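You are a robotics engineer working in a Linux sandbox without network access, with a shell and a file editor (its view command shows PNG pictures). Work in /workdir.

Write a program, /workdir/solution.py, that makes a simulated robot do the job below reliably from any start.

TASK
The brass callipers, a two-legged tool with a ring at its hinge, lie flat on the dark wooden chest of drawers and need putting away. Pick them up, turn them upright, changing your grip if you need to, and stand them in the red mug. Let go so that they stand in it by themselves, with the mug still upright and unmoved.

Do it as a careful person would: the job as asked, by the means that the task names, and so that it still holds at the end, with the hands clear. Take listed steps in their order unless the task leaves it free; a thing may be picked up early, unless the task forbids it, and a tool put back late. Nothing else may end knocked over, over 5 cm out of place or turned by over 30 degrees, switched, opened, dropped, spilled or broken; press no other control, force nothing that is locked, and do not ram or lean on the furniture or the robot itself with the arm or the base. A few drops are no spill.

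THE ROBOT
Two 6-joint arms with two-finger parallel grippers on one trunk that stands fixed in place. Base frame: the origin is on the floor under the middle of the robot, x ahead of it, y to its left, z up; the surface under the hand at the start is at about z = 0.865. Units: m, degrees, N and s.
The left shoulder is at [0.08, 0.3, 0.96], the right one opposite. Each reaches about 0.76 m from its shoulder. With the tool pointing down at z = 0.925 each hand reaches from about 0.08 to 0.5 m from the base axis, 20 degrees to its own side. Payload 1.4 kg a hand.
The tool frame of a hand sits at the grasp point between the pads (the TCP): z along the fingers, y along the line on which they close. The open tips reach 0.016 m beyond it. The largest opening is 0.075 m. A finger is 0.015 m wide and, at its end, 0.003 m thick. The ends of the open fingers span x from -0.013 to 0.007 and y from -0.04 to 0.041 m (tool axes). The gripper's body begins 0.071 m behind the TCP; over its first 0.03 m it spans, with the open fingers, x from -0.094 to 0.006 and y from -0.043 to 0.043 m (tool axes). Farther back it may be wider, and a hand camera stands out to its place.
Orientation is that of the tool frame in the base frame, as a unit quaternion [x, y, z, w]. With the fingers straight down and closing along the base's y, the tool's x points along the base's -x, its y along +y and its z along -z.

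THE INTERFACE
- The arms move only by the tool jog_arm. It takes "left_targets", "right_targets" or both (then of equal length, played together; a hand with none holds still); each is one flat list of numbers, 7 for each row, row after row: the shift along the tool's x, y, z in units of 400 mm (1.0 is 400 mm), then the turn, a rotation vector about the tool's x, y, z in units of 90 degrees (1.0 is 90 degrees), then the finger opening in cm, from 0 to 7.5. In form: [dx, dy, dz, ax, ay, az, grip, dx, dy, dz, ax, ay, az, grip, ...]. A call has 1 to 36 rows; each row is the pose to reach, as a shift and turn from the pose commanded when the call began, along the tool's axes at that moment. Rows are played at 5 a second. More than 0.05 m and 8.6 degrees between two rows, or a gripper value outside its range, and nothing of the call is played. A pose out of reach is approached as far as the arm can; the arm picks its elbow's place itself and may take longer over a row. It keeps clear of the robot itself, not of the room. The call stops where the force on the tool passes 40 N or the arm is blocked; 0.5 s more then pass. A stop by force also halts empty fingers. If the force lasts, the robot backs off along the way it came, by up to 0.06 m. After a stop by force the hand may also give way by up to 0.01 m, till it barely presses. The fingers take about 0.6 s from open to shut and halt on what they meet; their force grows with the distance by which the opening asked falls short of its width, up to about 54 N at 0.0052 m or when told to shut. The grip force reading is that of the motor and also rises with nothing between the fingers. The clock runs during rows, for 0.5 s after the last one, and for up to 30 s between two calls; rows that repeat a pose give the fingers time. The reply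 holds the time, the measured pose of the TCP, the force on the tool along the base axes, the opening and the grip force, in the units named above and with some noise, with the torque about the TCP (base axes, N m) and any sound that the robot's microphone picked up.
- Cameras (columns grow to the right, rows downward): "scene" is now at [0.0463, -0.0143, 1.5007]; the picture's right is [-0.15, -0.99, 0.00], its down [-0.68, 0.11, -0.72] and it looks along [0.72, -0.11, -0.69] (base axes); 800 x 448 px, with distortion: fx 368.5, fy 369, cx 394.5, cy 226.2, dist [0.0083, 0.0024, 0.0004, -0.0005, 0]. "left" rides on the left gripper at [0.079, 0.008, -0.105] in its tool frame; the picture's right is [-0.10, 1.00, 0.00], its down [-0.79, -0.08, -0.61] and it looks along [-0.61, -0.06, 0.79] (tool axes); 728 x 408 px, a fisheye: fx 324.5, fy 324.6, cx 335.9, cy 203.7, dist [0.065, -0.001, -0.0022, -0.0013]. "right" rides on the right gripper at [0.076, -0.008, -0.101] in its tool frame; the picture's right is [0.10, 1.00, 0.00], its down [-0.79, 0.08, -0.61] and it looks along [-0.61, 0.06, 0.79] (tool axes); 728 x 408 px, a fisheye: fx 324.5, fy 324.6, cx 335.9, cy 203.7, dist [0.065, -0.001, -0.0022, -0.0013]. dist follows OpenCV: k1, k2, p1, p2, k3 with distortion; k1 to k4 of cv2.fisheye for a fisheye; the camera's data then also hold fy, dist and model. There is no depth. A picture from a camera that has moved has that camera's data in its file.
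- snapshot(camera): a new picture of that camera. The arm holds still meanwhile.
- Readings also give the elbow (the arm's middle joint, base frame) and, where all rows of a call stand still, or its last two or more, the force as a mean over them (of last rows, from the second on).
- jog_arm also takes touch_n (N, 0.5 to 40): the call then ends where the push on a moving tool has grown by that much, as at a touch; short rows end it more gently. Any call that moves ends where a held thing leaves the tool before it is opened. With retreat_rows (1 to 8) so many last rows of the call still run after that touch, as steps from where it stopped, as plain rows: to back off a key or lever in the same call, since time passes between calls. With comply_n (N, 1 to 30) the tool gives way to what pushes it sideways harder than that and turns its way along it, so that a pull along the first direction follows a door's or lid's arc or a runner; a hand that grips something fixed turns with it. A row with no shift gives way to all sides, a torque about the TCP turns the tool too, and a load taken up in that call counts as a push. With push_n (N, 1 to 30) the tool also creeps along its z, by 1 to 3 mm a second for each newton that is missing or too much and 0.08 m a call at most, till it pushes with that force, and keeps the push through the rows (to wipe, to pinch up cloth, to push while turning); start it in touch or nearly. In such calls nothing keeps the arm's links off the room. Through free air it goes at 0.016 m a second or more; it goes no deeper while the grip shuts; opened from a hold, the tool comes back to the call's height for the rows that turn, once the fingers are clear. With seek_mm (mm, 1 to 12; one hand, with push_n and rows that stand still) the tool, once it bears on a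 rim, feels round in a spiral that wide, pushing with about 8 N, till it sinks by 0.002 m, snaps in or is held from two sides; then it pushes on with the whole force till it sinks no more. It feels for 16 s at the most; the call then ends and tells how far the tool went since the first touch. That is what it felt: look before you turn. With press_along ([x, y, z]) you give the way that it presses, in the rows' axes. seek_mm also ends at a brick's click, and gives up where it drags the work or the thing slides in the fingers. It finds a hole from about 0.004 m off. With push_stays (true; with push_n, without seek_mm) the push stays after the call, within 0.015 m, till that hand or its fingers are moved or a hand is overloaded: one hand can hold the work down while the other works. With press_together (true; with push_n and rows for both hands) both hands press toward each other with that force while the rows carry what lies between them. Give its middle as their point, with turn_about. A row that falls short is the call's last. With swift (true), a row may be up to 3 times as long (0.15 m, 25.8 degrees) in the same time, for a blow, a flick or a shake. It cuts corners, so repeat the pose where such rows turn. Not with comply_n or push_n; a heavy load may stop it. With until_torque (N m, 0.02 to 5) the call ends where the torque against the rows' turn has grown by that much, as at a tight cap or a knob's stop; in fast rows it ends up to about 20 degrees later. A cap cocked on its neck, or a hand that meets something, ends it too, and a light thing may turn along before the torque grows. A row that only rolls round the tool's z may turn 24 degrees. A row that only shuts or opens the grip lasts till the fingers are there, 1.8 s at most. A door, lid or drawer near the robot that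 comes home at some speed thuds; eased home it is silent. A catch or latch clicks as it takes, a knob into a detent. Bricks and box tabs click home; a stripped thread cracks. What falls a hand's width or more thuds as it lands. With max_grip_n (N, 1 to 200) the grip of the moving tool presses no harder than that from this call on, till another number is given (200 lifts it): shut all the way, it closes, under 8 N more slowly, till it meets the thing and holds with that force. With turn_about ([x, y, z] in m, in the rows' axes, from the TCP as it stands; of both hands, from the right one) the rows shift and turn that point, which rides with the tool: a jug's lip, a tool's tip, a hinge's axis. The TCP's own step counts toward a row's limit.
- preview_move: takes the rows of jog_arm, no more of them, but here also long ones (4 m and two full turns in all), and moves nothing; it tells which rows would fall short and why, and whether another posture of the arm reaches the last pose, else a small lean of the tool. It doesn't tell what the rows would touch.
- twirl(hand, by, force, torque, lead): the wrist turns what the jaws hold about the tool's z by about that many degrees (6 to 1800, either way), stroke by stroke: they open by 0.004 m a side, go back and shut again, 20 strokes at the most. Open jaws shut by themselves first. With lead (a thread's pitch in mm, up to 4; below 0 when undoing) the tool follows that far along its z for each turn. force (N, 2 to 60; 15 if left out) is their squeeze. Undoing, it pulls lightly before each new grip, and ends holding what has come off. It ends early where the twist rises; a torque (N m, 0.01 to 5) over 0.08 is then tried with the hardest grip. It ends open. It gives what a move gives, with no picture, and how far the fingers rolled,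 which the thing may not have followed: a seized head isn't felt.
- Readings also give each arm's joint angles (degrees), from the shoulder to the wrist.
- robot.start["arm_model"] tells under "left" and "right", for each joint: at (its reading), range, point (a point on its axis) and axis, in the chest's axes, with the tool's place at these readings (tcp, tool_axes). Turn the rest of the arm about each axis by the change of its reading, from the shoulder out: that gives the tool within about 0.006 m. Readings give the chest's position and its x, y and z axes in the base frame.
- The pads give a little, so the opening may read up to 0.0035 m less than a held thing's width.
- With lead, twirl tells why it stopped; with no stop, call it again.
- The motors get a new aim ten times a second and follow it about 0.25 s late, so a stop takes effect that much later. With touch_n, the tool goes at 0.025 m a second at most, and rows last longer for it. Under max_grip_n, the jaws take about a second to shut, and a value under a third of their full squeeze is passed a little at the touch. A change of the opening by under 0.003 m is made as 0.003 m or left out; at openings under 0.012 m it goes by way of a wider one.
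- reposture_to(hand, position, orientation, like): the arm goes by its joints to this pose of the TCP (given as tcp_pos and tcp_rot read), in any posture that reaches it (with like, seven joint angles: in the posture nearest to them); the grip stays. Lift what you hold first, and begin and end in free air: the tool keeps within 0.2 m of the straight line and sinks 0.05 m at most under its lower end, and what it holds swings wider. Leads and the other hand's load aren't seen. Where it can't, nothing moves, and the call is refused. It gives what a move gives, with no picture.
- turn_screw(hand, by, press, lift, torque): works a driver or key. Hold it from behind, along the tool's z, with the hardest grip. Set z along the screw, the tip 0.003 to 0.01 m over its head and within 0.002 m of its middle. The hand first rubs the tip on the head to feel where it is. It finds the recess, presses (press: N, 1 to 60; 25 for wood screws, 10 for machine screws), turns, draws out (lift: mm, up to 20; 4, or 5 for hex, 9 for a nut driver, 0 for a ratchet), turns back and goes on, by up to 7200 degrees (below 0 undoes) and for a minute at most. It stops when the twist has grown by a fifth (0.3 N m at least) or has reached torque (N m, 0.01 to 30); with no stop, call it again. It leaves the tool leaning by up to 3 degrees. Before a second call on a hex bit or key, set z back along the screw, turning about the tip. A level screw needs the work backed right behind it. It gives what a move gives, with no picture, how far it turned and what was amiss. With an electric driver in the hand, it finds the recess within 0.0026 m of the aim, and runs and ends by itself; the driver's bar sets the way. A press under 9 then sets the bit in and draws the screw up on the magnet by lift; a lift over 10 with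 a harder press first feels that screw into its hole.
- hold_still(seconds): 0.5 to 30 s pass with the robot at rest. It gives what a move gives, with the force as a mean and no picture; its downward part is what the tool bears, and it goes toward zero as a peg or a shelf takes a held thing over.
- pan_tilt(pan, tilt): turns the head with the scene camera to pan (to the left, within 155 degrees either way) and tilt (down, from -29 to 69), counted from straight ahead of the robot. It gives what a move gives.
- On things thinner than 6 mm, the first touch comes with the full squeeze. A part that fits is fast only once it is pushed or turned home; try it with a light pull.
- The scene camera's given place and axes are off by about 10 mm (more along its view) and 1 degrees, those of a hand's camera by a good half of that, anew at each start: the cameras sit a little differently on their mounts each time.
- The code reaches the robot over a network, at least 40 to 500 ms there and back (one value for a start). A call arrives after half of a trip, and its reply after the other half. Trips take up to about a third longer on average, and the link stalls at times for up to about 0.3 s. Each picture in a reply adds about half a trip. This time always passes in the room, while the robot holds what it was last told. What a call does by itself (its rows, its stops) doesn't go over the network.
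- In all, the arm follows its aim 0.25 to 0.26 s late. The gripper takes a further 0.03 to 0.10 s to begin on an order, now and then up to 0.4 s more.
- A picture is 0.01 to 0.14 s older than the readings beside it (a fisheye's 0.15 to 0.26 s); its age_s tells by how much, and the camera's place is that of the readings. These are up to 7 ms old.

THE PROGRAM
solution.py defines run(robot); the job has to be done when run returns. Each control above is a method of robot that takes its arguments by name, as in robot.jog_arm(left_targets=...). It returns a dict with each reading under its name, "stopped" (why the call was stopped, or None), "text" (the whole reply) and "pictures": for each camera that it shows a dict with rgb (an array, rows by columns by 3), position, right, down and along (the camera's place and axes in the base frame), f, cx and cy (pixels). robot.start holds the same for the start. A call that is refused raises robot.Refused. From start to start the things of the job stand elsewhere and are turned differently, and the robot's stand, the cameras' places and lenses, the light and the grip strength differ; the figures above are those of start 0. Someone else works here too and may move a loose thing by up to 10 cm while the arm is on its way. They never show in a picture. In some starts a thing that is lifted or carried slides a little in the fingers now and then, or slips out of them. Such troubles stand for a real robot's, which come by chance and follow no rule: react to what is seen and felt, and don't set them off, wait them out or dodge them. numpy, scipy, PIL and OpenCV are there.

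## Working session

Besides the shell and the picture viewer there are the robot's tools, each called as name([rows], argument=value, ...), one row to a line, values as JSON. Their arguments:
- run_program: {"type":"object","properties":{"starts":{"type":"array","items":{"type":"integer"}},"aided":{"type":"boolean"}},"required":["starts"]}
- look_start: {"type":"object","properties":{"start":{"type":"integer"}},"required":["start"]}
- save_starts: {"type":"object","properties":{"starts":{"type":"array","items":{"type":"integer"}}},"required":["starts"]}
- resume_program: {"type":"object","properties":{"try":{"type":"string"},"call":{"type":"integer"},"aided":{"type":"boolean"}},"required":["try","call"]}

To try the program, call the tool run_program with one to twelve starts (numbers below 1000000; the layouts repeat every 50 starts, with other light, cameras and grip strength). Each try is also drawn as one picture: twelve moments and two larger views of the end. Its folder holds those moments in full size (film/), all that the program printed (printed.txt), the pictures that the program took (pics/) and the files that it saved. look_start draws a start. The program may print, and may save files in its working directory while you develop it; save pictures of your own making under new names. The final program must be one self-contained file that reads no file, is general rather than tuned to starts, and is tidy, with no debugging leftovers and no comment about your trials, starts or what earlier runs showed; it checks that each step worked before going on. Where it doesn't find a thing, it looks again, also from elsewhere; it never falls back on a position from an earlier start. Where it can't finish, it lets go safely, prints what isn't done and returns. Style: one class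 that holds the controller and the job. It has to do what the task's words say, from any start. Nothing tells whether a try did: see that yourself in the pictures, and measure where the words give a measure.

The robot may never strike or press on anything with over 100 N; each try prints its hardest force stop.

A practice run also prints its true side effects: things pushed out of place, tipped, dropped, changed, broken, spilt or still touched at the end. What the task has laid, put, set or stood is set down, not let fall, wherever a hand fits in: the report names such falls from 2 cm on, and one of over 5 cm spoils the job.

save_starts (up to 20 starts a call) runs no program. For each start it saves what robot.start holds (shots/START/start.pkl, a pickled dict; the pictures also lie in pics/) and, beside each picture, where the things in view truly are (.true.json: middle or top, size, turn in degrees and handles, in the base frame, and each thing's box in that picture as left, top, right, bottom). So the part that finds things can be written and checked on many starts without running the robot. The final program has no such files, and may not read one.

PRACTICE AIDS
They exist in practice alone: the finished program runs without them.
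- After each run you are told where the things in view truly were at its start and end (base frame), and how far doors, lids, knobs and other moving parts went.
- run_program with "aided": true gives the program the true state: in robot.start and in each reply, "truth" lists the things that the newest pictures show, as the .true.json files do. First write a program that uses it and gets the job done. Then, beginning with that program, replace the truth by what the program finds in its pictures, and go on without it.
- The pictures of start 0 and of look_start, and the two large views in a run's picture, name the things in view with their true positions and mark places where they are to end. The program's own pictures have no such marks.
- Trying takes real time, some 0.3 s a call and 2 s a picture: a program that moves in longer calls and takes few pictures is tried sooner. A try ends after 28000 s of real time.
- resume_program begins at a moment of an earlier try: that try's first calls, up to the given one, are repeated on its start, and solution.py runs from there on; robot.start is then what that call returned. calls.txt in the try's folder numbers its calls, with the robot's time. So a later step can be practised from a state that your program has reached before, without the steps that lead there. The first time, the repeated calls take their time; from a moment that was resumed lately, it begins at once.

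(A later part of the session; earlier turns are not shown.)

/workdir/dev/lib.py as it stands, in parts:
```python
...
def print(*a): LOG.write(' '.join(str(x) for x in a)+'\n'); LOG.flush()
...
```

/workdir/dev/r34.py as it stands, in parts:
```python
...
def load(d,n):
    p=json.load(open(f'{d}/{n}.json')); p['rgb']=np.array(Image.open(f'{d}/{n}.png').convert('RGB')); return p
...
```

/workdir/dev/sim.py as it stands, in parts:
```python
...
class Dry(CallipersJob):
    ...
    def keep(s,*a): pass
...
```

run_program(starts=[34,84,184])

```text
start 34: the program ran to its end; ended at 261 s after 154 calls; force stops 0; side effects: none; picture: runs/036_start34/film.png
truly, at the start (base frame, m): brass map callipers middle [0.573, -0.07, 0.872], turned -90.0 degrees; red mug top [0.411, -0.003, 0.872], turned 95.0 degrees; magnifying glass middle [0.49, -0.27, 0.874], turned -90.0 degrees; wax tin middle [0.48, -0.47, 0.876], turned -90.0 degrees; plan chest paper drawer middle [0.528, -0.24, 0.754], slid to 0.0 (shut 0.0, open 0.344); book middle [0.602, 0.353, 0.9], turned -90.0 degrees; book middle [0.606, 0.382, 0.901], turned -90.0 degrees; book middle [0.612, 0.443, 0.911], turned -90.0 degrees; book middle [0.63, 0.413, 0.918], turned -90.0 degrees; polishing pad middle [0.63, -0.47, 0.88]; book middle [0.607, 0.497, 0.893], turned -90.0 degrees; book middle [0.635, 0.469, 0.914], turned -90.0 degrees; plan chest prints drawer middle [0.528, -0.24, 0.632], slid to 0.0 (shut 0.0, open 0.344); mug middle [0.409, 0.015, 0.912], turned 95.0 degrees; duster middle [0.48, -0.6, 0.88]; book middle [0.61, 0.523, 0.891], turned -90.0 degrees
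truly, at the end (base frame, m): brass map callipers middle [0.573, -0.109, 0.87], turned -91.0 degrees; red mug top [0.411, -0.003, 0.872], turned 95.0 degrees; mug middle [0.409, 0.015, 0.912], turned 95.0 degrees; thread drawer middle [0.726, -0.219, 1.071], slid to 0.0 (shut 0.0, open 0.104); thread packet middle [0.75, -0.219, 1.067], turned -97.0 degrees; magnifying glass middle [0.49, -0.27, 0.874], turned -90.0 degrees; corners drawer middle [0.726, -0.219, 1.162], slid to -0.0 (shut 0.0, open 0.104); pressing felt middle [0.731, 0.048, 0.868], its own corners [[0.628, 0.182, 0.868], [0.624, -0.075, 0.868], [0.826, -0.082, 0.868], [0.831, 0.174, 0.868]], 100% lying open; plan chest paper drawer middle [0.528, -0.24, 0.754], slid to 0.0 (shut 0.0, open 0.344); wax drawer middle [0.726, -0.35, 1.071], slid to -0.0 (shut 0.0, open 0.104); chalk drawer middle [0.726, -0.219, 1.253], slid to -0.0 (shut 0.0, open 0.104); wax packet middle [0.75, -0.35, 1.067], turned -91.0 degrees; screws drawer middle [0.726, -0.35, 1.162], slid to 0.0 (shut 0.0, open 0.104); book middle [0.602, 0.353, 0.9], turned -90.0 degrees; book middle [0.606, 0.382, 0.901], turned -90.0 degrees; book middle [0.612, 0.443, 0.911], turned -90.0 degrees
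truly, parts that move: plan chest paper drawer slides from 0 (shut) to 344 (open) mm: 0 at the start, 0 to 0 on the way, 0 at the end; plan chest prints drawer slides from 0 (shut) to 344 (open) mm: 0 at the start, 0 to 0 on the way, 0 at the end; wax drawer slides from 0 (shut) to 104 (open) mm: -0 at the start, -0 to -0 on the way, -0 at the end; thread drawer slides from 0 (shut) to 104 (open) mm: 0 at the start, 0 to 0 on the way, 0 at the end; corners drawer slides from 0 (shut) to 104 (open) mm: -0 at the start, -0 to -0 on the way, -0 at the end; plan chest railways drawer slides from 0 (shut) to 344 (open) mm: 0 at the start, 0 to 0 on the way, 0 at the end; screws drawer slides from 0 (shut) to 104 (open) mm: 0 at the start, 0 to 0 on the way, 0 at the end; chalk drawer slides from 0 (shut) to 104 (open) mm: -0 at the start, -0 to -0 on the way, -0 at the end
Setback: the callipers are not where they were seen
Setback: the callipers are not where they were seen
Setback: the callipers are not where they were seen
Setback: no way to bring the callipers within reach
Setback: the callipers have been moved
Setback: the right arm did not get to its aim
Setback: stopped in row 5 (right hand): the held thing left the tool; the commanded pose is now the measured one
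Setback: stopped in row 12 (right hand): the held thing left the tool; the commanded pose is now the measured one
Setback: stopped in row 1 (right hand): the arm was blocked; the commanded pose is now the measured one
Setback: stopped in row 1 (right hand): the arm was blocked; the commanded pose is now the measured one
Setback: stopped in row 1 (right hand): the arm was blocked; the commanded pose is now the measured one
Setback: stopped in row 1 (right hand): the arm was blocked; the commanded pose is now the measured one
Setback: stopped in row 1 (right hand): the arm was blocked; the commanded pose is now the measured one
Setback: stopped in row 1 (right hand): the arm was blocked; the commanded pose is now the measured one
Setback: stopped in row 1 (right hand): the arm was blocked; the commanded pose is now the measured one
Setback: stopped in row 1 (right hand): the arm was blocked; the commanded pose is now the measured one
Setback: stopped in row 1 (right hand): the arm was blocked; the commanded pose is now the measured one
Setback: stopped in row 1 (right hand): the arm was blocked; the commanded pose is now the measured one
Setback: stopped in row 1 (right hand): the arm was blocked; the commanded pose is now the measured one
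Setback: stopped in row 1 (right hand): the arm was blocked; the commanded pose is now the measured one
Setback: stopped in row 1 (right hand): the arm was blocked; the commanded pose is now the measured one
Setback: stopped in row 1 (right hand): the arm was blocked; the commanded pose is now the measured one
Setback: stopped in row 1 (right hand): the arm was blocked; the commanded pose is now the measured one
Not done: the callipers were not seen standing in the mug.

start 84: the program ran to its end; ended at 291 s after 120 calls; force stops 1, the hardest at 63 N; side effects: none; picture: runs/036_start84/film.png
truly, at the start (base frame, m): brass map callipers middle [0.573, -0.07, 0.872], turned -90.0 degrees; red mug top [0.411, -0.003, 0.872], turned 95.0 degrees; magnifying glass middle [0.49, -0.27, 0.874], turned -90.0 degrees; wax tin middle [0.48, -0.47, 0.876], turned -90.0 degrees; plan chest paper drawer middle [0.528, -0.24, 0.754], slid to 0.0 (shut 0.0, open 0.344); book middle [0.602, 0.353, 0.9], turned -90.0 degrees; book middle [0.606, 0.382, 0.901], turned -90.0 degrees; book middle [0.612, 0.443, 0.911], turned -90.0 degrees; book middle [0.63, 0.413, 0.918], turned -90.0 degrees; polishing pad middle [0.63, -0.47, 0.88]; book middle [0.607, 0.497, 0.893], turned -90.0 degrees; book middle [0.635, 0.469, 0.914], turned -90.0 degrees; mug middle [0.409, 0.015, 0.912], turned 95.0 degrees; plan chest prints drawer middle [0.528, -0.24, 0.632], slid to 0.0 (shut 0.0, open 0.344); duster middle [0.48, -0.6, 0.88]; book middle [0.61, 0.523, 0.891], turned -90.0 degrees
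truly, at the end (base frame, m): brass map callipers middle [0.505, -0.111, 0.87], turned -78.0 degrees; red mug top [0.411, -0.003, 0.872], turned 95.0 degrees; magnifying glass middle [0.49, -0.27, 0.874], turned -90.0 degrees; wax tin middle [0.48, -0.47, 0.876], turned -90.0 degrees; plan chest paper drawer middle [0.528, -0.24, 0.754], slid to 0.0 (shut 0.0, open 0.344); polishing pad middle [0.63, -0.47, 0.88]; duster middle [0.48, -0.6, 0.88]; plan chest prints drawer middle [0.528, -0.24, 0.632], slid to 0.0 (shut 0.0, open 0.344); wax drawer middle [0.726, -0.35, 1.071], slid to -0.0 (shut 0.0, open 0.104); thread drawer middle [0.726, -0.219, 1.071], slid to 0.0 (shut 0.0, open 0.104); cord drawer middle [0.726, -0.481, 1.071], slid to -0.0 (shut 0.0, open 0.104); mug middle [0.409, 0.015, 0.912], turned 95.0 degrees; screws drawer middle [0.726, -0.35, 1.162], slid to 0.0 (shut 0.0, open 0.104); book middle [0.602, 0.353, 0.9], turned -90.0 degrees; book middle [0.606, 0.382, 0.901], turned -90.0 degrees; corners drawer middle [0.726, -0.219, 1.162], slid to -0.0 (shut 0.0, open 0.104)
truly, parts that move: plan chest paper drawer slides from 0 (shut) to 344 (open) mm: 0 at the start, 0 to 0 on the way, 0 at the end; plan chest prints drawer slides from 0 (shut) to 344 (open) mm: 0 at the start, 0 to 0 on the way, 0 at the end; wax drawer slides from 0 (shut) to 104 (open) mm: -0 at the start, -0 to -0 on the way, -0 at the end; thread drawer slides from 0 (shut) to 104 (open) mm: 0 at the start, 0 to 0 on the way, 0 at the end; corners drawer slides from 0 (shut) to 104 (open) mm: -0 at the start, -0 to -0 on the way, -0 at the end; plan chest railways drawer slides from 0 (shut) to 344 (open) mm: 0 at the start, 0 to 0 on the way, 0 at the end; screws drawer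 slides from 0 (shut) to 104 (open) mm: 0 at the start, 0 to 0 on the way, 0 at the end; cord drawer slides from 0 (shut) to 104 (open) mm: -0 at the start, -0 to -0 on the way, -0 at the end
Setback: stopped in row 2 (right hand): the force on the tool passed its limit at 63 N (the readings are from after the stop); the commanded pose is now the measured one
Setback: stopped in row 13 (right hand): the arm was blocked; the commanded pose is now the measured one
Setback: the right arm fell short
Setback: the right arm fell short
Setback: the right arm fell short
Setback: the right arm fell short
Setback: the right arm fell short
Setback: stopped in row 2 (right hand): the arm was blocked; the commanded pose is now the measured one
Setback: the right arm fell short
Setback: stopped in row 2 (right hand): the arm was blocked; the commanded pose is now the measured one
Setback: the right arm fell short
Setback: stopped in row 2 (right hand): the arm was blocked; the commanded pose is now the measured one
Setback: stopped in row 2 (right hand): the arm was blocked; the commanded pose is now the measured one
Setback: stopped in row 2 (right hand): the arm was blocked (hand on something outside); the commanded pose is now the measured one
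Setback: stopped in row 2 (right hand): the arm was blocked (hand on something outside); the commanded pose is now the measured one
Setback: stopped in row 2 (right hand): the arm was blocked; the commanded pose is now the measured one
Setback: stopped in row 2 (right hand): the arm was blocked (hand on something outside); the commanded pose is now the measured one
Setback: the right arm fell short
Setback: the right arm fell short
Setback: stopped in row 2 (right hand): the arm was blocked; the commanded pose is now the measured one
Setback: stopped in row 2 (right hand): the arm was blocked; the commanded pose is now the measured one
Setback: stopped in row 2 (right hand): the arm was blocked; the commanded pose is now the measured one
Not done: the callipers were not seen standing in the mug.

start 184: the program ran to its end; ended at 240 s after 96 calls; force stops 2, the hardest at 40 N; side effects: none; picture: runs/036_start184/film.png
truly, at the start (base frame, m): brass map callipers middle [0.573, -0.07, 0.872], turned -90.0 degrees; red mug top [0.411, -0.003, 0.872], turned 95.0 degrees; magnifying glass middle [0.49, -0.27, 0.874], turned -90.0 degrees; wax tin middle [0.48, -0.47, 0.876], turned -90.0 degrees; plan chest paper drawer middle [0.528, -0.24, 0.754], slid to 0.0 (shut 0.0, open 0.344); book middle [0.602, 0.353, 0.9], turned -90.0 degrees; book middle [0.606, 0.382, 0.901], turned -90.0 degrees; book middle [0.612, 0.443, 0.911], turned -90.0 degrees; book middle [0.63, 0.413, 0.918], turned -90.0 degrees; polishing pad middle [0.63, -0.47, 0.88]; book middle [0.607, 0.497, 0.893], turned -90.0 degrees; plan chest prints drawer middle [0.528, -0.24, 0.632], slid to 0.0 (shut 0.0, open 0.344); book middle [0.635, 0.469, 0.914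], turned -90.0 degrees; mug middle [0.409, 0.015, 0.912], turned 95.0 degrees; book middle [0.61, 0.523, 0.891], turned -90.0 degrees; duster middle [0.48, -0.6, 0.88]
truly, at the end (base frame, m): brass map callipers middle [0.577, -0.058, 0.872], turned -106.0 degrees; red mug top [0.411, -0.003, 0.872], turned 95.0 degrees; magnifying glass middle [0.49, -0.27, 0.874], turned -90.0 degrees; wax tin middle [0.48, -0.47, 0.876], turned -90.0 degrees; duster middle [0.48, -0.6, 0.88]; book middle [0.602, 0.353, 0.9], turned -90.0 degrees; plan chest paper drawer middle [0.528, -0.24, 0.754], slid to 0.0 (shut 0.0, open 0.344); book middle [0.606, 0.382, 0.901], turned -90.0 degrees; book middle [0.612, 0.443, 0.911], turned -90.0 degrees; mug middle [0.409, 0.015, 0.912], turned 95.0 degrees; book middle [0.63, 0.413, 0.918], turned -90.0 degrees; book middle [0.607, 0.497, 0.893], turned -90.0 degrees; book middle [0.61, 0.523, 0.891], turned -90.0 degrees; book middle [0.635, 0.469, 0.914], turned -90.0 degrees; polishing pad middle [0.63, -0.47, 0.88]; book middle [0.613, 0.557, 0.901], turned -90.0 degrees
truly, parts that move: plan chest paper drawer slides from 0 (shut) to 344 (open) mm: 0 at the start, 0 to 0 on the way, 0 at the end; plan chest prints drawer slides from 0 (shut) to 344 (open) mm: 0 at the start, 0 to 0 on the way, 0 at the end; wax drawer slides from 0 (shut) to 104 (open) mm: -0 at the start, -0 to -0 on the way, -0 at the end; thread drawer slides from 0 (shut) to 104 (open) mm: 0 at the start, 0 to 0 on the way, 0 at the end; corners drawer slides from 0 (shut) to 104 (open) mm: -0 at the start, -0 to -0 on the way, -0 at the end; chalk drawer slides from 0 (shut) to 104 (open) mm: -0 at the start, -0 to -0 on the way, -0 at the end
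Setback: stopped in row 1 (right hand): the force on the tool passed its limit at 40 N (the readings are from after the stop); the commanded pose is now the measured one
Setback: stopped in row 3 (right hand): the force on the tool passed its limit at 40 N (the readings are from after the stop); the commanded pose is now the measured one
Setback: the callipers are not where they were seen
Setback: no way to bring the callipers within reach
Setback: the callipers are not where they were seen
Setback: the callipers are not where they were seen
Setback: the callipers are not where they were seen
Setback: no way to bring the callipers within reach
Setback: no way to bring the callipers within reach
Setback: no way to bring the callipers within reach
Setback: no way to bring the callipers within reach
Setback: no way to bring the callipers within reach
Setback: no way to bring the callipers within reach
Setback: no way to bring the callipers within reach
Setback: no way to bring the callipers within reach
Setback: no way to bring the callipers within reach
Setback: no way to bring the callipers within reach
Setback: no way to bring the callipers within reach
Setback: no way to bring the callipers within reach
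Setback: no way to bring the callipers within reach
Setback: no way to bring the callipers within reach
Setback: no way to bring the callipers within reach
Setback: no way to bring the callipers within reach
Setback: no way to bring the callipers within reach
Not done: the callipers were not seen standing in the mug.
```

```bash
cd /workdir && cp dev/final_v12.py solution.py; for s in 184 84; do echo == $s; sed -n 1,75p runs/036_start$s/log.txt | cut -c1-220; done
```

```text
== 184
#1 t2 l at 395 296 927.8 lag -3 -1 -7 r1.2 g74.9 
#2 t4 l at 255 359 993.4 lag 5 -0 3 r0.4 g74.9 
#3 t6 r at 397 -299 928.4 lag -2 -0 -7 r0.9 g74.9 
#4 t7 r at 252 -364 995.3 lag 2 -5 5 r0.9 g74.9 
#5 pan_tilt {'pan': 0, 'tilt': 55}
#6 snap scene None None
edge 0.356 shelf [0.486, 0.242]
mug 0.830 [0.4112, -0.0038, 0.8651] [69.3, 81.2, -0.0]mm (0.563, 1.000)
standing 0.307 0.232
lying 0.450 [0.6139, -0.074, 0.8699] -0.518 0.944
#7 t14 l at 261 127 1098.2 lag -1 2 -2 r0.7 g74.9 
#8 snap scene None None
mug 0.820 [0.411, -0.0038, 0.8651] [0.0795, 0.1097, -0.0] (0.574, 1.000)
#9 snap left None None
mug 0.880 [0.4109, -0.012, 0.8811] [-2.6, 0.4, -0.0] (0.650, 1.000)
droop left 0 1.447 4.539
mug 0.880 [0.4035, -0.0058, 0.8725] [-1.1, 2.3, -0.0] (0.649, 1.000)
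droop left 2.478 -0.984 2.153
gauged left 2.539 margin 18.436 [0.2624, 0.1249, 1.1]
#10 t18 l at 251 359 993.1 lag 1 -0 3 r0.2 g74.9 
#11 snap scene None None
edge 0.356 shelf [0.486, 0.242]
mug 0.820 [0.4111, -0.0039, 0.8651] [63.0, 93.3, -0.0]mm (0.572, 1.000)
standing 0.316 0.238
lying 0.450 [0.6142, -0.0742, 0.87] -0.773 0.938
#12 t24 r at 261 -130 1099.0 lag 0 0 -1 r0.8 g74.9 
#13 snap scene None None
mug 0.830 [0.4111, -0.0038, 0.8651] [63.3, 88.7, -0.0]mm (0.607, 1.000)
#14 snap right None None
mug 0.870 [0.4412, 0.0292, 0.9195] [5.0, -8.9, 0.0] (0.623, 1.000)
droop right 0 9.909 13.527
mug 0.860 [0.4105, 0.0035, 0.8775] [-1.9, -0.8, 0.0] (0.597, 1.000)
droop right 11.115 -0.702 3.516
gauged right 11.820 margin 18.095 [0.2606, -0.1309, 1.1]
#15 t28 r at 251 -358 993.6 lag 1 1 4 r1.1 g74.9 
#16 snap scene None None
edge 0.356 shelf [0.486, 0.242]
mug 0.830 [0.4111, -0.0038, 0.8651] [73.5, 81.9, -0.0]mm (0.568, 1.000)
standing 0.310 0.235
lying 0.440 [0.6141, -0.0741, 0.87] -0.708 0.946
plan 0.775 (right, [-90.0, -20.0, 0.0]mm, 0, 6) [[0.6141, -0.0741], [0.6141, -0.0741], [0.5541, -0.1341]] [-0.7082, -0.7082] edge 0.356
#17 t41 r at 506 -75 937.7 lag -4 -3 -3 r0.6 g33.8 
#18 snap scene None None
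mug 0.820 [0.4113, -0.0038, 0.8651] [80.9, 64.4, -0.0]mm (0.595, 1.000)
#19 snap right None None
mount [4.4, -1.9, 6.0]mm
inspect 0.610 [0.6228, -0.0498, 0.8816] [1.3477, -0.8402, -0.4395] 0.819
agree [7.8, 23.2, 0.0]mm -0.449
#20 t46 r at 252 -362 992.2 lag 2 -3 2 r0.7 g33.8 
#21 snap scene None None
lying 0.460 [0.6143, -0.074, 0.87] -0.658 0.945
#22 t51 r at 511 -73 936.8 lag 1 -1 -4 r0.3 g33.8 
#23 snap scene None None
mug 0.830 [0.4113, -0.0039, 0.8651] [76.7, 57.4, -0.0]mm (0.599, 1.000)
#24 snap right None None
inspect 0.620 [0.6268, -0.0486, 0.8799] [1.1486, -0.4492, -0.2453] 0.779
agree [12.3, 24.5, 0.0]mm -0.250
plan 1.822 (right, [-75.0, -17.5, 0.0]mm, 0, 10) [[0.6264, -0.0496], [0.6264, -0.0496], [0.5514, -0.1096]] [-0.7082, -0.7082] edge 0.368
#25 t58 r at 549 -63 923.6 lag 1 3 12 r1.9 g33.8 
#26 t60 r at 556 -61 924.0 lag 9 9 23 r4.7 g33.5 
#27 t61 r at 551 -63 907.0 lag 12 11 17 r5.1 g33.8 
#28 t62 r at 550 -64 905.1 lag 13 13 12 r5.1 g33.8 
#29 snap right None None
follow 0.810 [0.6333, -0.044, 0.8885] [7.0, 5.7, 9.1]mm [0.4322, -0.063, -0.2138] 0.855
#30 t64 r at 550 -64 905.3 lag 8 10 12 r5.3 g33.8 ['stops so far: 1, the hardest at 40 N', 'stopped in row 1 (right hand): the force on the tool passed its limit at 40 N (the readings are from after the stop); the comman
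SETBACK stopped in row 1 (right hand): the force on the tool passed its limit at 40 N (the readings are from after the stop); the commanded pose is now the measured one
#31 t66 r at 550 -62 906.6 lag 0 2 -28 r2.0 g33.8 ['stops so far: 2, the hardest at 40 N', 'stopped in row 3 (right hand): the force on the tool passed its limit at 40 N (the readings are from after the stop); the comman
SETBACK stopped in row 3 (right hand): the force on the tool passed its limit at 40 N (the readings are from after the stop); the commanded pose is now the measured one
#32 t67 r at 551 -63 922.4 lag 1 -1 -13 r0.8 g33.8 ['stops so far: 2, the hardest at 40 N']
#33 t70 r at 248 -362 990.0 lag -2 -3 0 r1.0 g33.8 ['stops so far: 2, the hardest at 40 N']
#34 snap scene None None
edge 0.368 shelf [0.498, 0.266]
mug 0.820 [0.4234, 0.0207, 0.8651] [69.6, 82.6, -0.0]mm (0.563, 1.000)
standing 0.319 0.241
lying 0.440 [0.626, -0.0495, 0.87] -0.650 0.943
== 84
#1 t2 l at 396 297 928.0 lag -2 -0 -7 r1.0 g74.9 
#2 t4 l at 251 358 991.1 lag 2 -1 1 r0.4 g74.9 
#3 t5 r at 396 -303 928.9 lag -3 0 -6 r0.9 g74.9 
#4 t7 r at 250 -360 991.8 lag 1 -1 2 r0.5 g74.9 
#5 pan_tilt {'pan': 0, 'tilt': 55}
#6 snap scene None None
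edge 0.361 shelf [0.491, 0.232]
mug 0.850 [0.4167, -0.0131, 0.8651] [-37.4, 62.7, -0.0]mm (0.545, 1.000)
standing 0.533 0.336
lying 0.490 [0.6224, -0.0827, 0.87] -0.360 0.902
#7 t15 l at 266 116 1098.9 lag -2 0 -1 r0.3 g74.9 
#8 snap scene None None
mug 0.840 [0.4166, -0.013, 0.8651] [-30.8, 61.7, -0.0]mm (0.560, 1.000)
#9 snap left None None
mug 0.880 [0.4083, -0.0145, 0.8784] [-2.4, -0.3, 0.0] (0.644, 1.000)
droop left 0 1.824 3.998
mug 0.880 [0.4007, -0.0077, 0.8702] [-0.8463, 1.5194, 0.0] (0.645, 1.000)
droop left 2.549 -0.562 1.614
gauged left 2.712 margin 19.036 [0.2687, 0.1168, 1.1001]
#10 t18 l at 248 359 994.1 lag -1 -1 4 r0.4 g74.9 
#11 snap scene None None
edge 0.361 shelf [0.491, 0.232]
mug 0.860 [0.4167, -0.0131, 0.8651] [-19.7, 46.2, -0.0]mm (0.556, 1.000)
standing 0.508 0.320
lying 0.500 [0.6222, -0.0829, 0.87] -0.464 0.920
#12 t24 r at 260 -138 1099.4 lag -3 -2 -1 r0.5 g74.9 
#13 snap scene None None
mug 0.860 [0.4167, -0.013, 0.8651] [-30.9, 44.7, -0.0]mm (0.556, 1.000)
#14 snap right None None
mug 0.870 [0.4387, 0.0248, 0.9227] [4.7, -9.5, 0.0] (0.604, 1.000)
droop right 0 10.084 14.302
mug 0.880 [0.4074, -0.0003, 0.8787] [-2.3, -0.9, 0.0] (0.604, 1.000)
droop right 11.490 -0.922 3.834
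gauged right 12.153 margin 17.990 [0.2633, -0.1365, 1.1]
#15 t27 r at 248 -362 992.8 lag -2 -3 3 r0.8 g74.9 
#16 snap scene None None
edge 0.361 shelf [0.491, 0.234]
mug 0.840 [0.4166, -0.0129, 0.8651] [15.6, 70.8, -0.0]mm (0.552, 1.000)
standing 0.565 0.349
lying 0.480 [0.6218, -0.0828, 0.87] -0.505 0.915
plan 0.761 (right, [-90.0, -20.0, 0.0]mm, 0, 6) [[0.6218, -0.0828], [0.6218, -0.0828], [0.5618, -0.1278]] [-0.5, 9.5] edge 0.361
#17 t42 r at 521 -82 943.5 lag 3 -1 3 r0.9 g33.9 
#18 snap scene None None
mug 0.820 [0.4168, -0.013, 0.8651] [-11.8, 51.2, -0.0]mm (0.562, 1.000)
#19 snap right None None
mount [10.7, -2.2, 0.7]mm
inspect 0.630 [0.63, -0.0461, 0.8874] [1.3246, -1.282, 0.0072] 0.756
agree [6.9, 35.4, 0.0]mm -0.008
#20 t46 r at 247 -361 990.7 lag -3 -2 1 r1.2 g33.9 
#21 snap scene None None
lying 0.490 [0.6228, -0.0829, 0.8699] -0.458 0.917
#22 t52 r at 519 -82 940.3 lag 2 -1 -0 r0.8 g33.9 
#23 snap scene None None
mug 0.820 [0.4168, -0.0131, 0.8651] [-21.4, 46.5, -0.0]mm (0.561, 1.000)
#24 snap right None None
inspect 0.650 [0.6274, -0.0477, 0.8877] [0.5, -1.6, -0.4] 0.767
agree [4.1, 34.9, 0.0]mm -0.375
plan 1.901 (right, [-75.0, -17.5, 0.0]mm, 0, 10) [[0.6259, -0.0479], [0.6259, -0.0479], [0.5509, -0.0929]] [-0.5, 9.5] edge 0.365
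#25 t60 r at 551 -67 923.0 lag 5 -2 6 r1.9 g33.9 
#26 t62 r at 542 -66 915.7 lag -0 -3 4 r0.6 g33.9 
#27 t63 r at 547 -64 910.2 lag 1 -2 -3 r0.6 g33.9 
#28 t64 r at 544 -66 907.0 lag -2 -4 -12 r1.9 g33.9 
#29 snap right None None
follow 0.890 [0.6305, -0.0408, 0.8866] [4.7, 7.4, -0.0]mm [0.0027, 0.4965, 0.3225] 0.845
#30 t66 r at 557 -55 928.7 lag 4 -1 10 r1.8 g33.9 
contact expected 0.896
#31 t67 r at 548 -59 904.6 lag -5 -5 5 r1.7 g33.9 
#32 t68 r at 545 -60 903.7 lag -8 -7 8 r1.8 g33.9 
#33 t69 r at 544 -61 902.2 lag -9 -7 10 r1.9 g34.3 
#34 t71 r at 543 -61 901.7 lag -11 -7 14 r1.9 g33.9 
#35 t72 r at 545 -61 903.3 lag -9 -7 7 r1.6 g33.9 
#36 t74 r at 554 -57 904.8 lag 1 -3 8 r0.9 g7.7 
#37 t78 r at 475 -123 891.1 lag -1 0 -6 r1.4 g7.7 
#38 t79 r at 484 -120 900.4 lag 6 4 4 r1.0 g7.7 
#39 t80 r at 480 -121 899.4 lag -2 -0 0 r0.3 g7.7 
```

View /workdir/runs/036_start84/film.png

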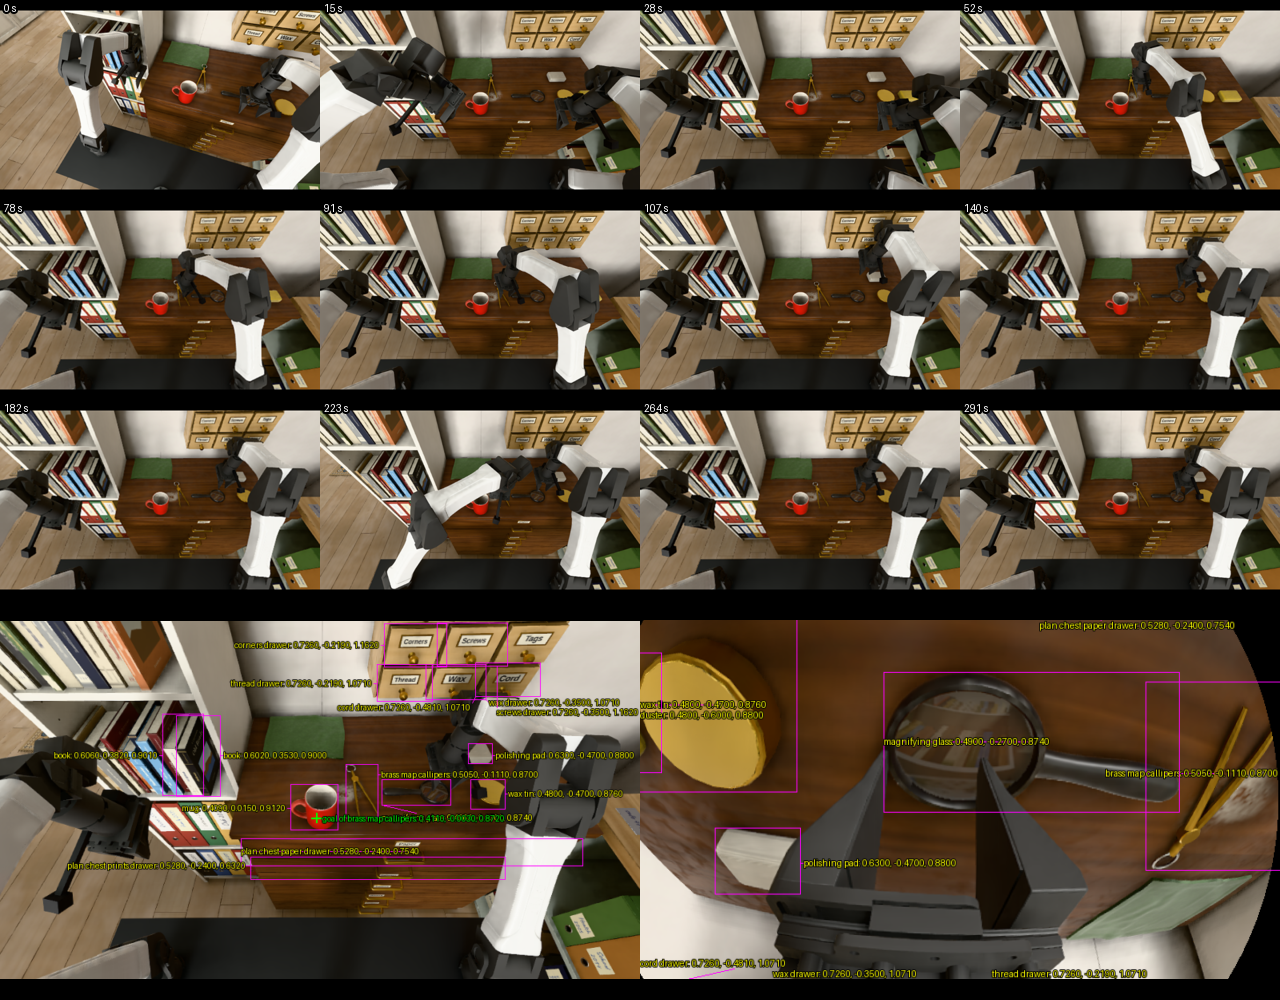

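```bash
cd /workdir && sed -n 76,112p runs/036_start84/log.txt | cut -c1-330; python - <<'E'
import pickle,numpy as np
for r in ('036_start84','036_start184','032_start400'):
    K=pickle.load(open(f'runs/{r}/keep.pkl','rb')); print(r)
    for t,s in K:
        if t=='snap' and s['n']<62 and (s['camera']=='right' or r!='032_start400'):
            st=s['state']; print(s['n'],s['camera'],st['right_tcp_pos'],st['right_joint angles'],st['right_elbow'],st['right_wrist_force'])
E
```

```text
#40 t81 r at 481 -121 899.8 lag -1 -0 1 r0.3 g27.6 
#41 t83 r at 480 -121 921.7 lag -3 -0 -8 r1.0 g27.6 
#42 t85 r at 249 -362 991.6 lag -0 -3 2 r0.4 g27.6 
#43 snap scene None None
edge 0.365 shelf [0.495, 0.266]
mug 0.850 [0.4207, 0.0219, 0.8651] [-9.8, 65.1, -0.0]mm (0.557, 1.000)
standing 0.325 0.144
lying 0.500 [0.5563, -0.0887, 0.87] 10.516 0.966
#44 t91 r at 454 -109 943.0 lag -0 -2 3 r1.0 g45.8 
#45 snap scene None None
mug 0.840 [0.4209, 0.0218, 0.8651] [-10.7, 33.5, -0.0]mm (0.559, 1.000)
#46 snap right None None
inspect 0.740 [0.55, -0.0919, 0.8805] [-0.4, 2.2, -1.4] 0.946
agree [-4.2, -2.0, 0.0]mm -1.426
#47 t94 r at 559 -87 933.6 lag 8 4 21 r3.7 g45.8 
#48 t96 r at 574 -79 931.9 lag 31 16 38 r11.2 g45.8 ['stops so far: 1, the hardest at 63 N', 'stopped in row 2 (right hand): the force on the tool passed its limit at 63 N (the readings are from after the stop); the commanded pose is now the measured o
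SETBACK stopped in row 2 (right hand): the force on the tool passed its limit at 63 N (the readings are from after the stop); the commanded pose is now the measured one
#49 t101 r at 574 -346 962.6 lag 324 14 -27 r7.2 g45.8 ['stops so far: 2, the hardest at 63 N', 'stopped in row 13 (right hand): the arm was blocked; the commanded pose is now the measured one']
SETBACK stopped in row 13 (right hand): the arm was blocked; the commanded pose is now the measured one
#50 t102 r at 574 -346 964.1 lag 324 14 -26 r7.0 g45.8 ['right hand out of reach, approached as far as the arm can: row 1 (row 1: joint 3, 4 at its end (1 is at the shoulder); short by 0.033 m and 1.0 degrees)', 'stops so far: 2, the hardest at 63 N']
#51 snap scene None None
edge 0.361 shelf [0.491, 0.264]
mug 0.830 [0.4166, 0.0199, 0.8651] [-36.5, 62.8, -0.0]mm (0.549, 1.000)
standing 0.415 0.188
lying 0.540 [0.5525, -0.0903, 0.87] 10.848 0.972
#52 t106 r at 577 -346 972.5 lag 127 -236 32 r11.8 g45.8 ['right hand out of reach, approached as far as the arm can: row 1 (row 1: joint 3, 4 at its end (1 is at the shoulder); short by 0.035 m and 2.0 degrees)', 'stops so far: 2, the hardest at 63 N']
SETBACK the right arm fell short
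#53 t107 r at 577 -346 972.6 lag 328 14 -17 r5.7 g45.8 ['right hand out of reach, approached as far as the arm can: row 1 (row 1: joint 3, 4 at its end (1 is at the shoulder); short by 0.033 m and 1.0 degrees)', 'stops so far: 2, the hardest at 63 N']
#54 snap scene None None
edge 0.361 shelf [0.491, 0.262]
mug 0.830 [0.4165, 0.0199, 0.8651] [14.2, 49.0, -0.0]mm (0.556, 1.000)
standing 0.412 0.176
lying 0.530 [0.5516, -0.0903, 0.87] 10.914 0.980
#55 t111 r at 577 -346 971.1 lag 128 -236 31 r11.9 g45.8 ['right hand out of reach, approached as far as the arm can: row 1 (row 1: joint 3, 4 at its end (1 is at the shoulder); short by 0.033 m and 2.0 degrees)', 'stops so far: 2, the hardest at 63 N']
SETBACK the right arm fell short
#56 t112 r at 577 -346 971.2 lag 328 14 -19 r5.9 g45.8 ['right hand out of reach, approached as far as the arm can: row 1 (row 1: joint 3, 4 at its end (1 is at the shoulder); short by 0.034 m and 1.0 degrees)', 'stops so far: 2, the hardest at 63 N']
#57 snap scene None None
036_start84
6 scene [0.2506, -0.3607, 0.9898] [-17.6, -19.5, 0.0, 117.6, 68.0, 85.6, -17.1] [-0.0052, -0.279, 1.2089] [2.2, -0.1, 1.7]
8 scene [0.2504, -0.3607, 0.9897] [-17.6, -19.5, 0.0, 117.6, 68.0, 85.6, -17.1] [-0.0052, -0.279, 1.2089] [1.9, 0.1, 1.8]
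9 left [0.2504, -0.3607, 0.9897] [-17.6, -19.5, 0.0, 117.6, 68.0, 85.6, -17.1] [-0.0052, -0.279, 1.2089] [1.9, 0.1, 1.8]
11 scene [0.2503, -0.3607, 0.9896] [-17.6, -19.5, 0.0, 117.6, 67.9, 85.6, -17.1] [-0.0052, -0.279, 1.2089] [2.2, -0.3, 1.9]
13 scene [0.2606, -0.138, 1.0994] [38.7, -17.9, 0.0, 94.9, 70.0, 89.8, 0.4] [0.0119, -0.3379, 1.211] [-1.5, -1.4, -4.0]
14 right [0.2606, -0.138, 1.0994] [38.7, -17.9, 0.0, 94.9, 70.0, 89.8, 0.4] [0.0119, -0.3379, 1.211] [-1.5, -1.4, -4.0]
16 scene [0.2482, -0.3625, 0.9928] [-18.7, -32.4, 0.0, 126.2, 59.3, 84.8, -18.5] [-0.055, -0.2611, 1.183] [0.4, -3.5, 2.4]
18 scene [0.5211, -0.0828, 0.9435] [24.4, 44.9, 0.0, 50.9, 62.1, 93.8, 24.4] [0.2481, -0.215, 1.147] [-10.5, -6.6, -4.3]
19 right [0.5211, -0.0828, 0.9435] [24.4, 44.9, 0.0, 50.9, 62.1, 93.8, 24.4] [0.2481, -0.215, 1.147] [-10.5, -6.6, -4.3]
21 scene [0.247, -0.3618, 0.9907] [-18.1, -31.3, 0.0, 125.8, 60.2, 85.6, -17.9] [-0.0509, -0.264, 1.1859] [1.1, -2.7, 4.3]
23 scene [0.5199, -0.0827, 0.9403] [24.5, 44.5, 0.0, 52.2, 61.3, 93.8, 24.5] [0.2471, -0.215, 1.148] [-11.6, -6.1, -4.2]
24 right [0.5199, -0.0827, 0.9403] [24.5, 44.5, 0.0, 52.2, 61.3, 93.8, 24.5] [0.2471, -0.215, 1.148] [-11.6, -6.1, -4.2]
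29 right [0.544, -0.0668, 0.907] [25.4, 54.9, 0.0, 41.0, 62.1, 93.0, 16.0] [0.273, -0.199, 1.112] [12.0, 5.7, 1.6]
43 scene [0.2499, -0.3629, 0.9916] [-18.3, -31.8, 0.0, 126.2, 59.0, 85.4, -18.1] [-0.0531, -0.2632, 1.1841] [3.2, -0.7, 0.8]
45 scene [0.4541, -0.1096, 0.943] [25.3, 25.2, 0.0, 82.6, 49.5, 92.5, 14.6] [0.18, -0.2439, 1.199] [-7.8, -3.5, -1.9]
46 right [0.4541, -0.1096, 0.943] [25.3, 25.2, 0.0, 82.6, 49.5, 92.5, 14.6] [0.18, -0.2439, 1.199] [-7.8, -3.5, -1.9]
51 scene [0.5741, -0.346, 0.9641] [-3.9, 68.3, 0.0, 0.1, 90.6, 92.7, -4.0] [0.3251, -0.3181, 1.0581] [-8.1, 0.4, -8.9]
54 scene [0.5779, -0.3463, 0.9726] [-3.9, 67.4, 0.0, 0.0, 89.7, 92.7, -4.0] [0.323, -0.3179, 1.061] [-7.4, 0.2, -7.1]
57 scene [0.5779, -0.3461, 0.9712] [-3.9, 67.4, 0.0, 0.5, 89.5, 92.7, -4.0] [0.3229, -0.318, 1.0621] [-7.0, -0.4, -6.4]
60 scene [0.5779, -0.346, 0.9713] [-3.9, 67.3, 0.0, 0.6, 89.5, 92.7, -4.0] [0.3229, -0.318, 1.0621] [-7.3, 0.1, -6.2]
036_start184
6 scene [0.251, -0.364, 0.9905] [-18.2, -18.9, 0.0, 117.1, 68.3, 85.8, -18.0] [-0.002, -0.2788, 1.2099] [2.7, -0.5, 1.7]
8 scene [0.2508, -0.364, 0.9904] [-18.2, -18.9, 0.0, 117.1, 68.2, 85.8, -18.0] [-0.002, -0.2788, 1.2099] [2.8, -0.5, 1.4]
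9 left [0.2508, -0.364, 0.9904] [-18.2, -18.9, 0.0, 117.1, 68.2, 85.8, -18.0] [-0.002, -0.2788, 1.2099] [2.8, -0.5, 1.4]
11 scene [0.2508, -0.364, 0.9903] [-18.2, -19.0, 0.0, 117.1, 68.2, 85.8, -18.0] [-0.002, -0.2788, 1.2099] [1.6, -1.4, 0.4]
13 scene [0.261, -0.1307, 1.099] [39.8, -16.8, 0.0, 94.2, 69.8, 89.7, 0.5] [0.0169, -0.3358, 1.213] [0.5, -0.5, 0.6]
14 right [0.261, -0.1307, 1.099] [39.8, -16.8, 0.0, 94.2, 69.8, 89.7, 0.5] [0.0169, -0.3358, 1.213] [0.5, -0.5, 0.6]
16 scene [0.2512, -0.3588, 0.9936] [-17.6, -31.7, 0.0, 125.6, 59.5, 84.8, -17.7] [-0.0531, -0.2639, 1.1851] [-0.6, 0.1, 3.3]
18 scene [0.5063, -0.0758, 0.9377] [25.8, 43.4, 0.0, 54.4, 61.8, 94.2, 26.2] [0.2411, -0.2118, 1.1519] [-1.9, -1.3, -2.5]
19 right [0.5063, -0.0758, 0.9377] [25.8, 43.4, 0.0, 54.4, 61.8, 94.2, 26.2] [0.2411, -0.2118, 1.1519] [-1.9, -1.3, -2.5]
21 scene [0.2521, -0.3626, 0.9922] [-17.8, -30.4, 0.0, 125.1, 59.7, 85.7, -17.6] [-0.048, -0.2649, 1.1881] [2.4, -1.7, 3.5]
23 scene [0.5115, -0.0738, 0.9368] [25.8, 44.8, 0.0, 52.4, 62.1, 94.2, 26.1] [0.2449, -0.21, 1.1469] [-5.6, -3.5, -2.1]
24 right [0.5115, -0.0738, 0.9368] [25.8, 44.8, 0.0, 52.4, 62.1, 94.2, 26.1] [0.2449, -0.21, 1.1469] [-5.6, -3.5, -2.1]
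29 right [0.55, -0.0646, 0.9051] [24.9, 57.6, 0.0, 36.5, 63.6, 91.6, 15.6] [0.2799, -0.1981, 1.1019] [-24.6, -10.0, -6.1]
34 scene [0.2485, -0.3626, 0.99] [-19.1, -32.3, 0.0, 126.8, 58.9, 84.4, -18.3] [-0.0541, -0.2601, 1.183] [1.5, -1.2, 3.2]
37 scene [0.5426, -0.0368, 0.967] [27.8, 53.1, 0.0, 32.3, 66.6, 94.4, 27.9] [0.2639, -0.1922, 1.1188] [-24.9, -12.9, -1.4]
38 right [0.5426, -0.0368, 0.967] [27.8, 53.1, 0.0, 32.3, 66.6, 94.4, 27.9] [0.2639, -0.1922, 1.1188] [-24.9, -12.9, -1.4]
40 scene [0.2503, -0.364, 0.9918] [-19.5, -31.5, 0.0, 125.9, 59.2, 84.1, -18.6] [-0.051, -0.2612, 1.1849] [1.1, -1.4, 3.9]
42 scene [0.2506, -0.3621, 0.9903] [-19.0, -32.0, 0.0, 126.6, 58.6, 84.2, -18.1] [-0.0539, -0.2609, 1.1842] [0.8, -1.2, 2.3]
43 left [0.2506, -0.3621, 0.9903] [-19.0, -32.0, 0.0, 126.6, 58.6, 84.2, -18.1] [-0.0539, -0.2609, 1.1842] [0.8, -1.2, 2.3]
45 scene [0.2505, -0.362, 0.99] [-18.9, -32.0, 0.0, 126.7, 58.6, 84.2, -18.1] [-0.0539, -0.2609, 1.1842] [2.4, -1.4, 2.1]
48 scene [0.2502, -0.362, 0.9897] [-18.9, -32.1, 0.0, 126.7, 58.5, 84.2, -18.1] [-0.0539, -0.2609, 1.1842] [1.1, -1.2, 2.4]
49 left [0.2502, -0.362, 0.9897] [-18.9, -32.1, 0.0, 126.7, 58.5, 84.2, -18.1] [-0.0539, -0.2609, 1.1842] [1.1, -1.2, 2.4]
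51 scene [0.2501, -0.3619, 0.9895] [-18.9, -32.1, 0.0, 126.8, 58.5, 84.2, -18.1] [-0.0539, -0.2609, 1.1842] [1.4, -0.5, 2.0]
54 scene [0.5529, -0.0687, 0.9517] [24.3, 52.7, 0.0, 35.9, 65.5, 94.6, 29.2] [0.2699, -0.205, 1.1199] [-24.0, -11.1, 0.1]
55 right [0.5529, -0.0687, 0.9517] [24.3, 52.7, 0.0, 35.9, 65.5, 94.6, 29.2] [0.2699, -0.205, 1.1199] [-24.0, -11.1, 0.1]
57 scene [0.2467, -0.3603, 0.9886] [-18.6, -32.9, 0.0, 127.3, 58.9, 84.6, -17.8] [-0.0571, -0.2609, 1.1819] [3.4, -1.4, 2.7]
60 scene [0.5467, -0.0646, 0.9554] [24.9, 52.0, 0.0, 36.2, 66.4, 94.8, 31.1] [0.267, -0.2041, 1.122] [-19.2, -9.4, -4.2]
61 right [0.5467, -0.0646, 0.9554] [24.9, 52.0, 0.0, 36.2, 66.4, 94.8, 31.1] [0.267, -0.2041, 1.122] [-19.2, -9.4, -4.2]
032_start400
9 right [0.3836, -0.0304, 1.0075] [43.3, 20.9, 0.0, 74.3, 63.4, 108.6, 40.2] [0.1431, -0.2219, 1.2071] [-4.1, -6.9, -5.1]
14 right [0.385, -0.0299, 1.008] [43.3, 21.4, 0.0, 73.5, 63.8, 108.7, 40.5] [0.1449, -0.22, 1.2059] [-0.2, -2.1, -1.9]
17 right [0.4849, -0.0368, 0.8986] [32.0, 52.6, 0.0, 46.1, 67.3, 96.2, 21.9] [0.2551, -0.1779, 1.12] [-6.9, -3.2, -1.9]
35 right [0.3675, -0.0687, 0.9434] [35.5, 25.4, 0.0, 80.8, 65.7, 95.7, 36.6] [0.168, -0.2232, 1.1991] [-5.4, -4.5, -2.6]
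38 right [0.471, -0.0685, 0.8993] [28.4, 52.3, 0.0, 46.4, 74.3, 94.8, 29.5] [0.2609, -0.191, 1.1213] [-1.9, -0.5, -0.2]
45 right [0.4646, -0.0696, 0.8823] [28.7, 51.4, 0.0, 52.0, 70.6, 94.8, 29.6] [0.2579, -0.1912, 1.1251] [-1.5, -0.6, 0.9]
48 right [0.4666, -0.0681, 0.9275] [28.6, 51.4, 0.0, 41.5, 79.5, 94.5, 29.5] [0.259, -0.191, 1.1249] [-0.2, -0.4, -1.1]
50 right [0.4643, -0.0653, 1.0542] [44.8, 4.3, 0.0, 126.6, -37.6, 136.0, 2.0] [0.0881, -0.2721, 1.2231] [-1.1, 0.4, 2.4]
52 right [0.4987, 0.1214, 1.1491] [32.9, 30.9, 0.0, 68.2, -5.0, 45.5, -2.4] [0.1909, -0.2151, 1.1861] [-4.9, -2.5, -1.7]
```

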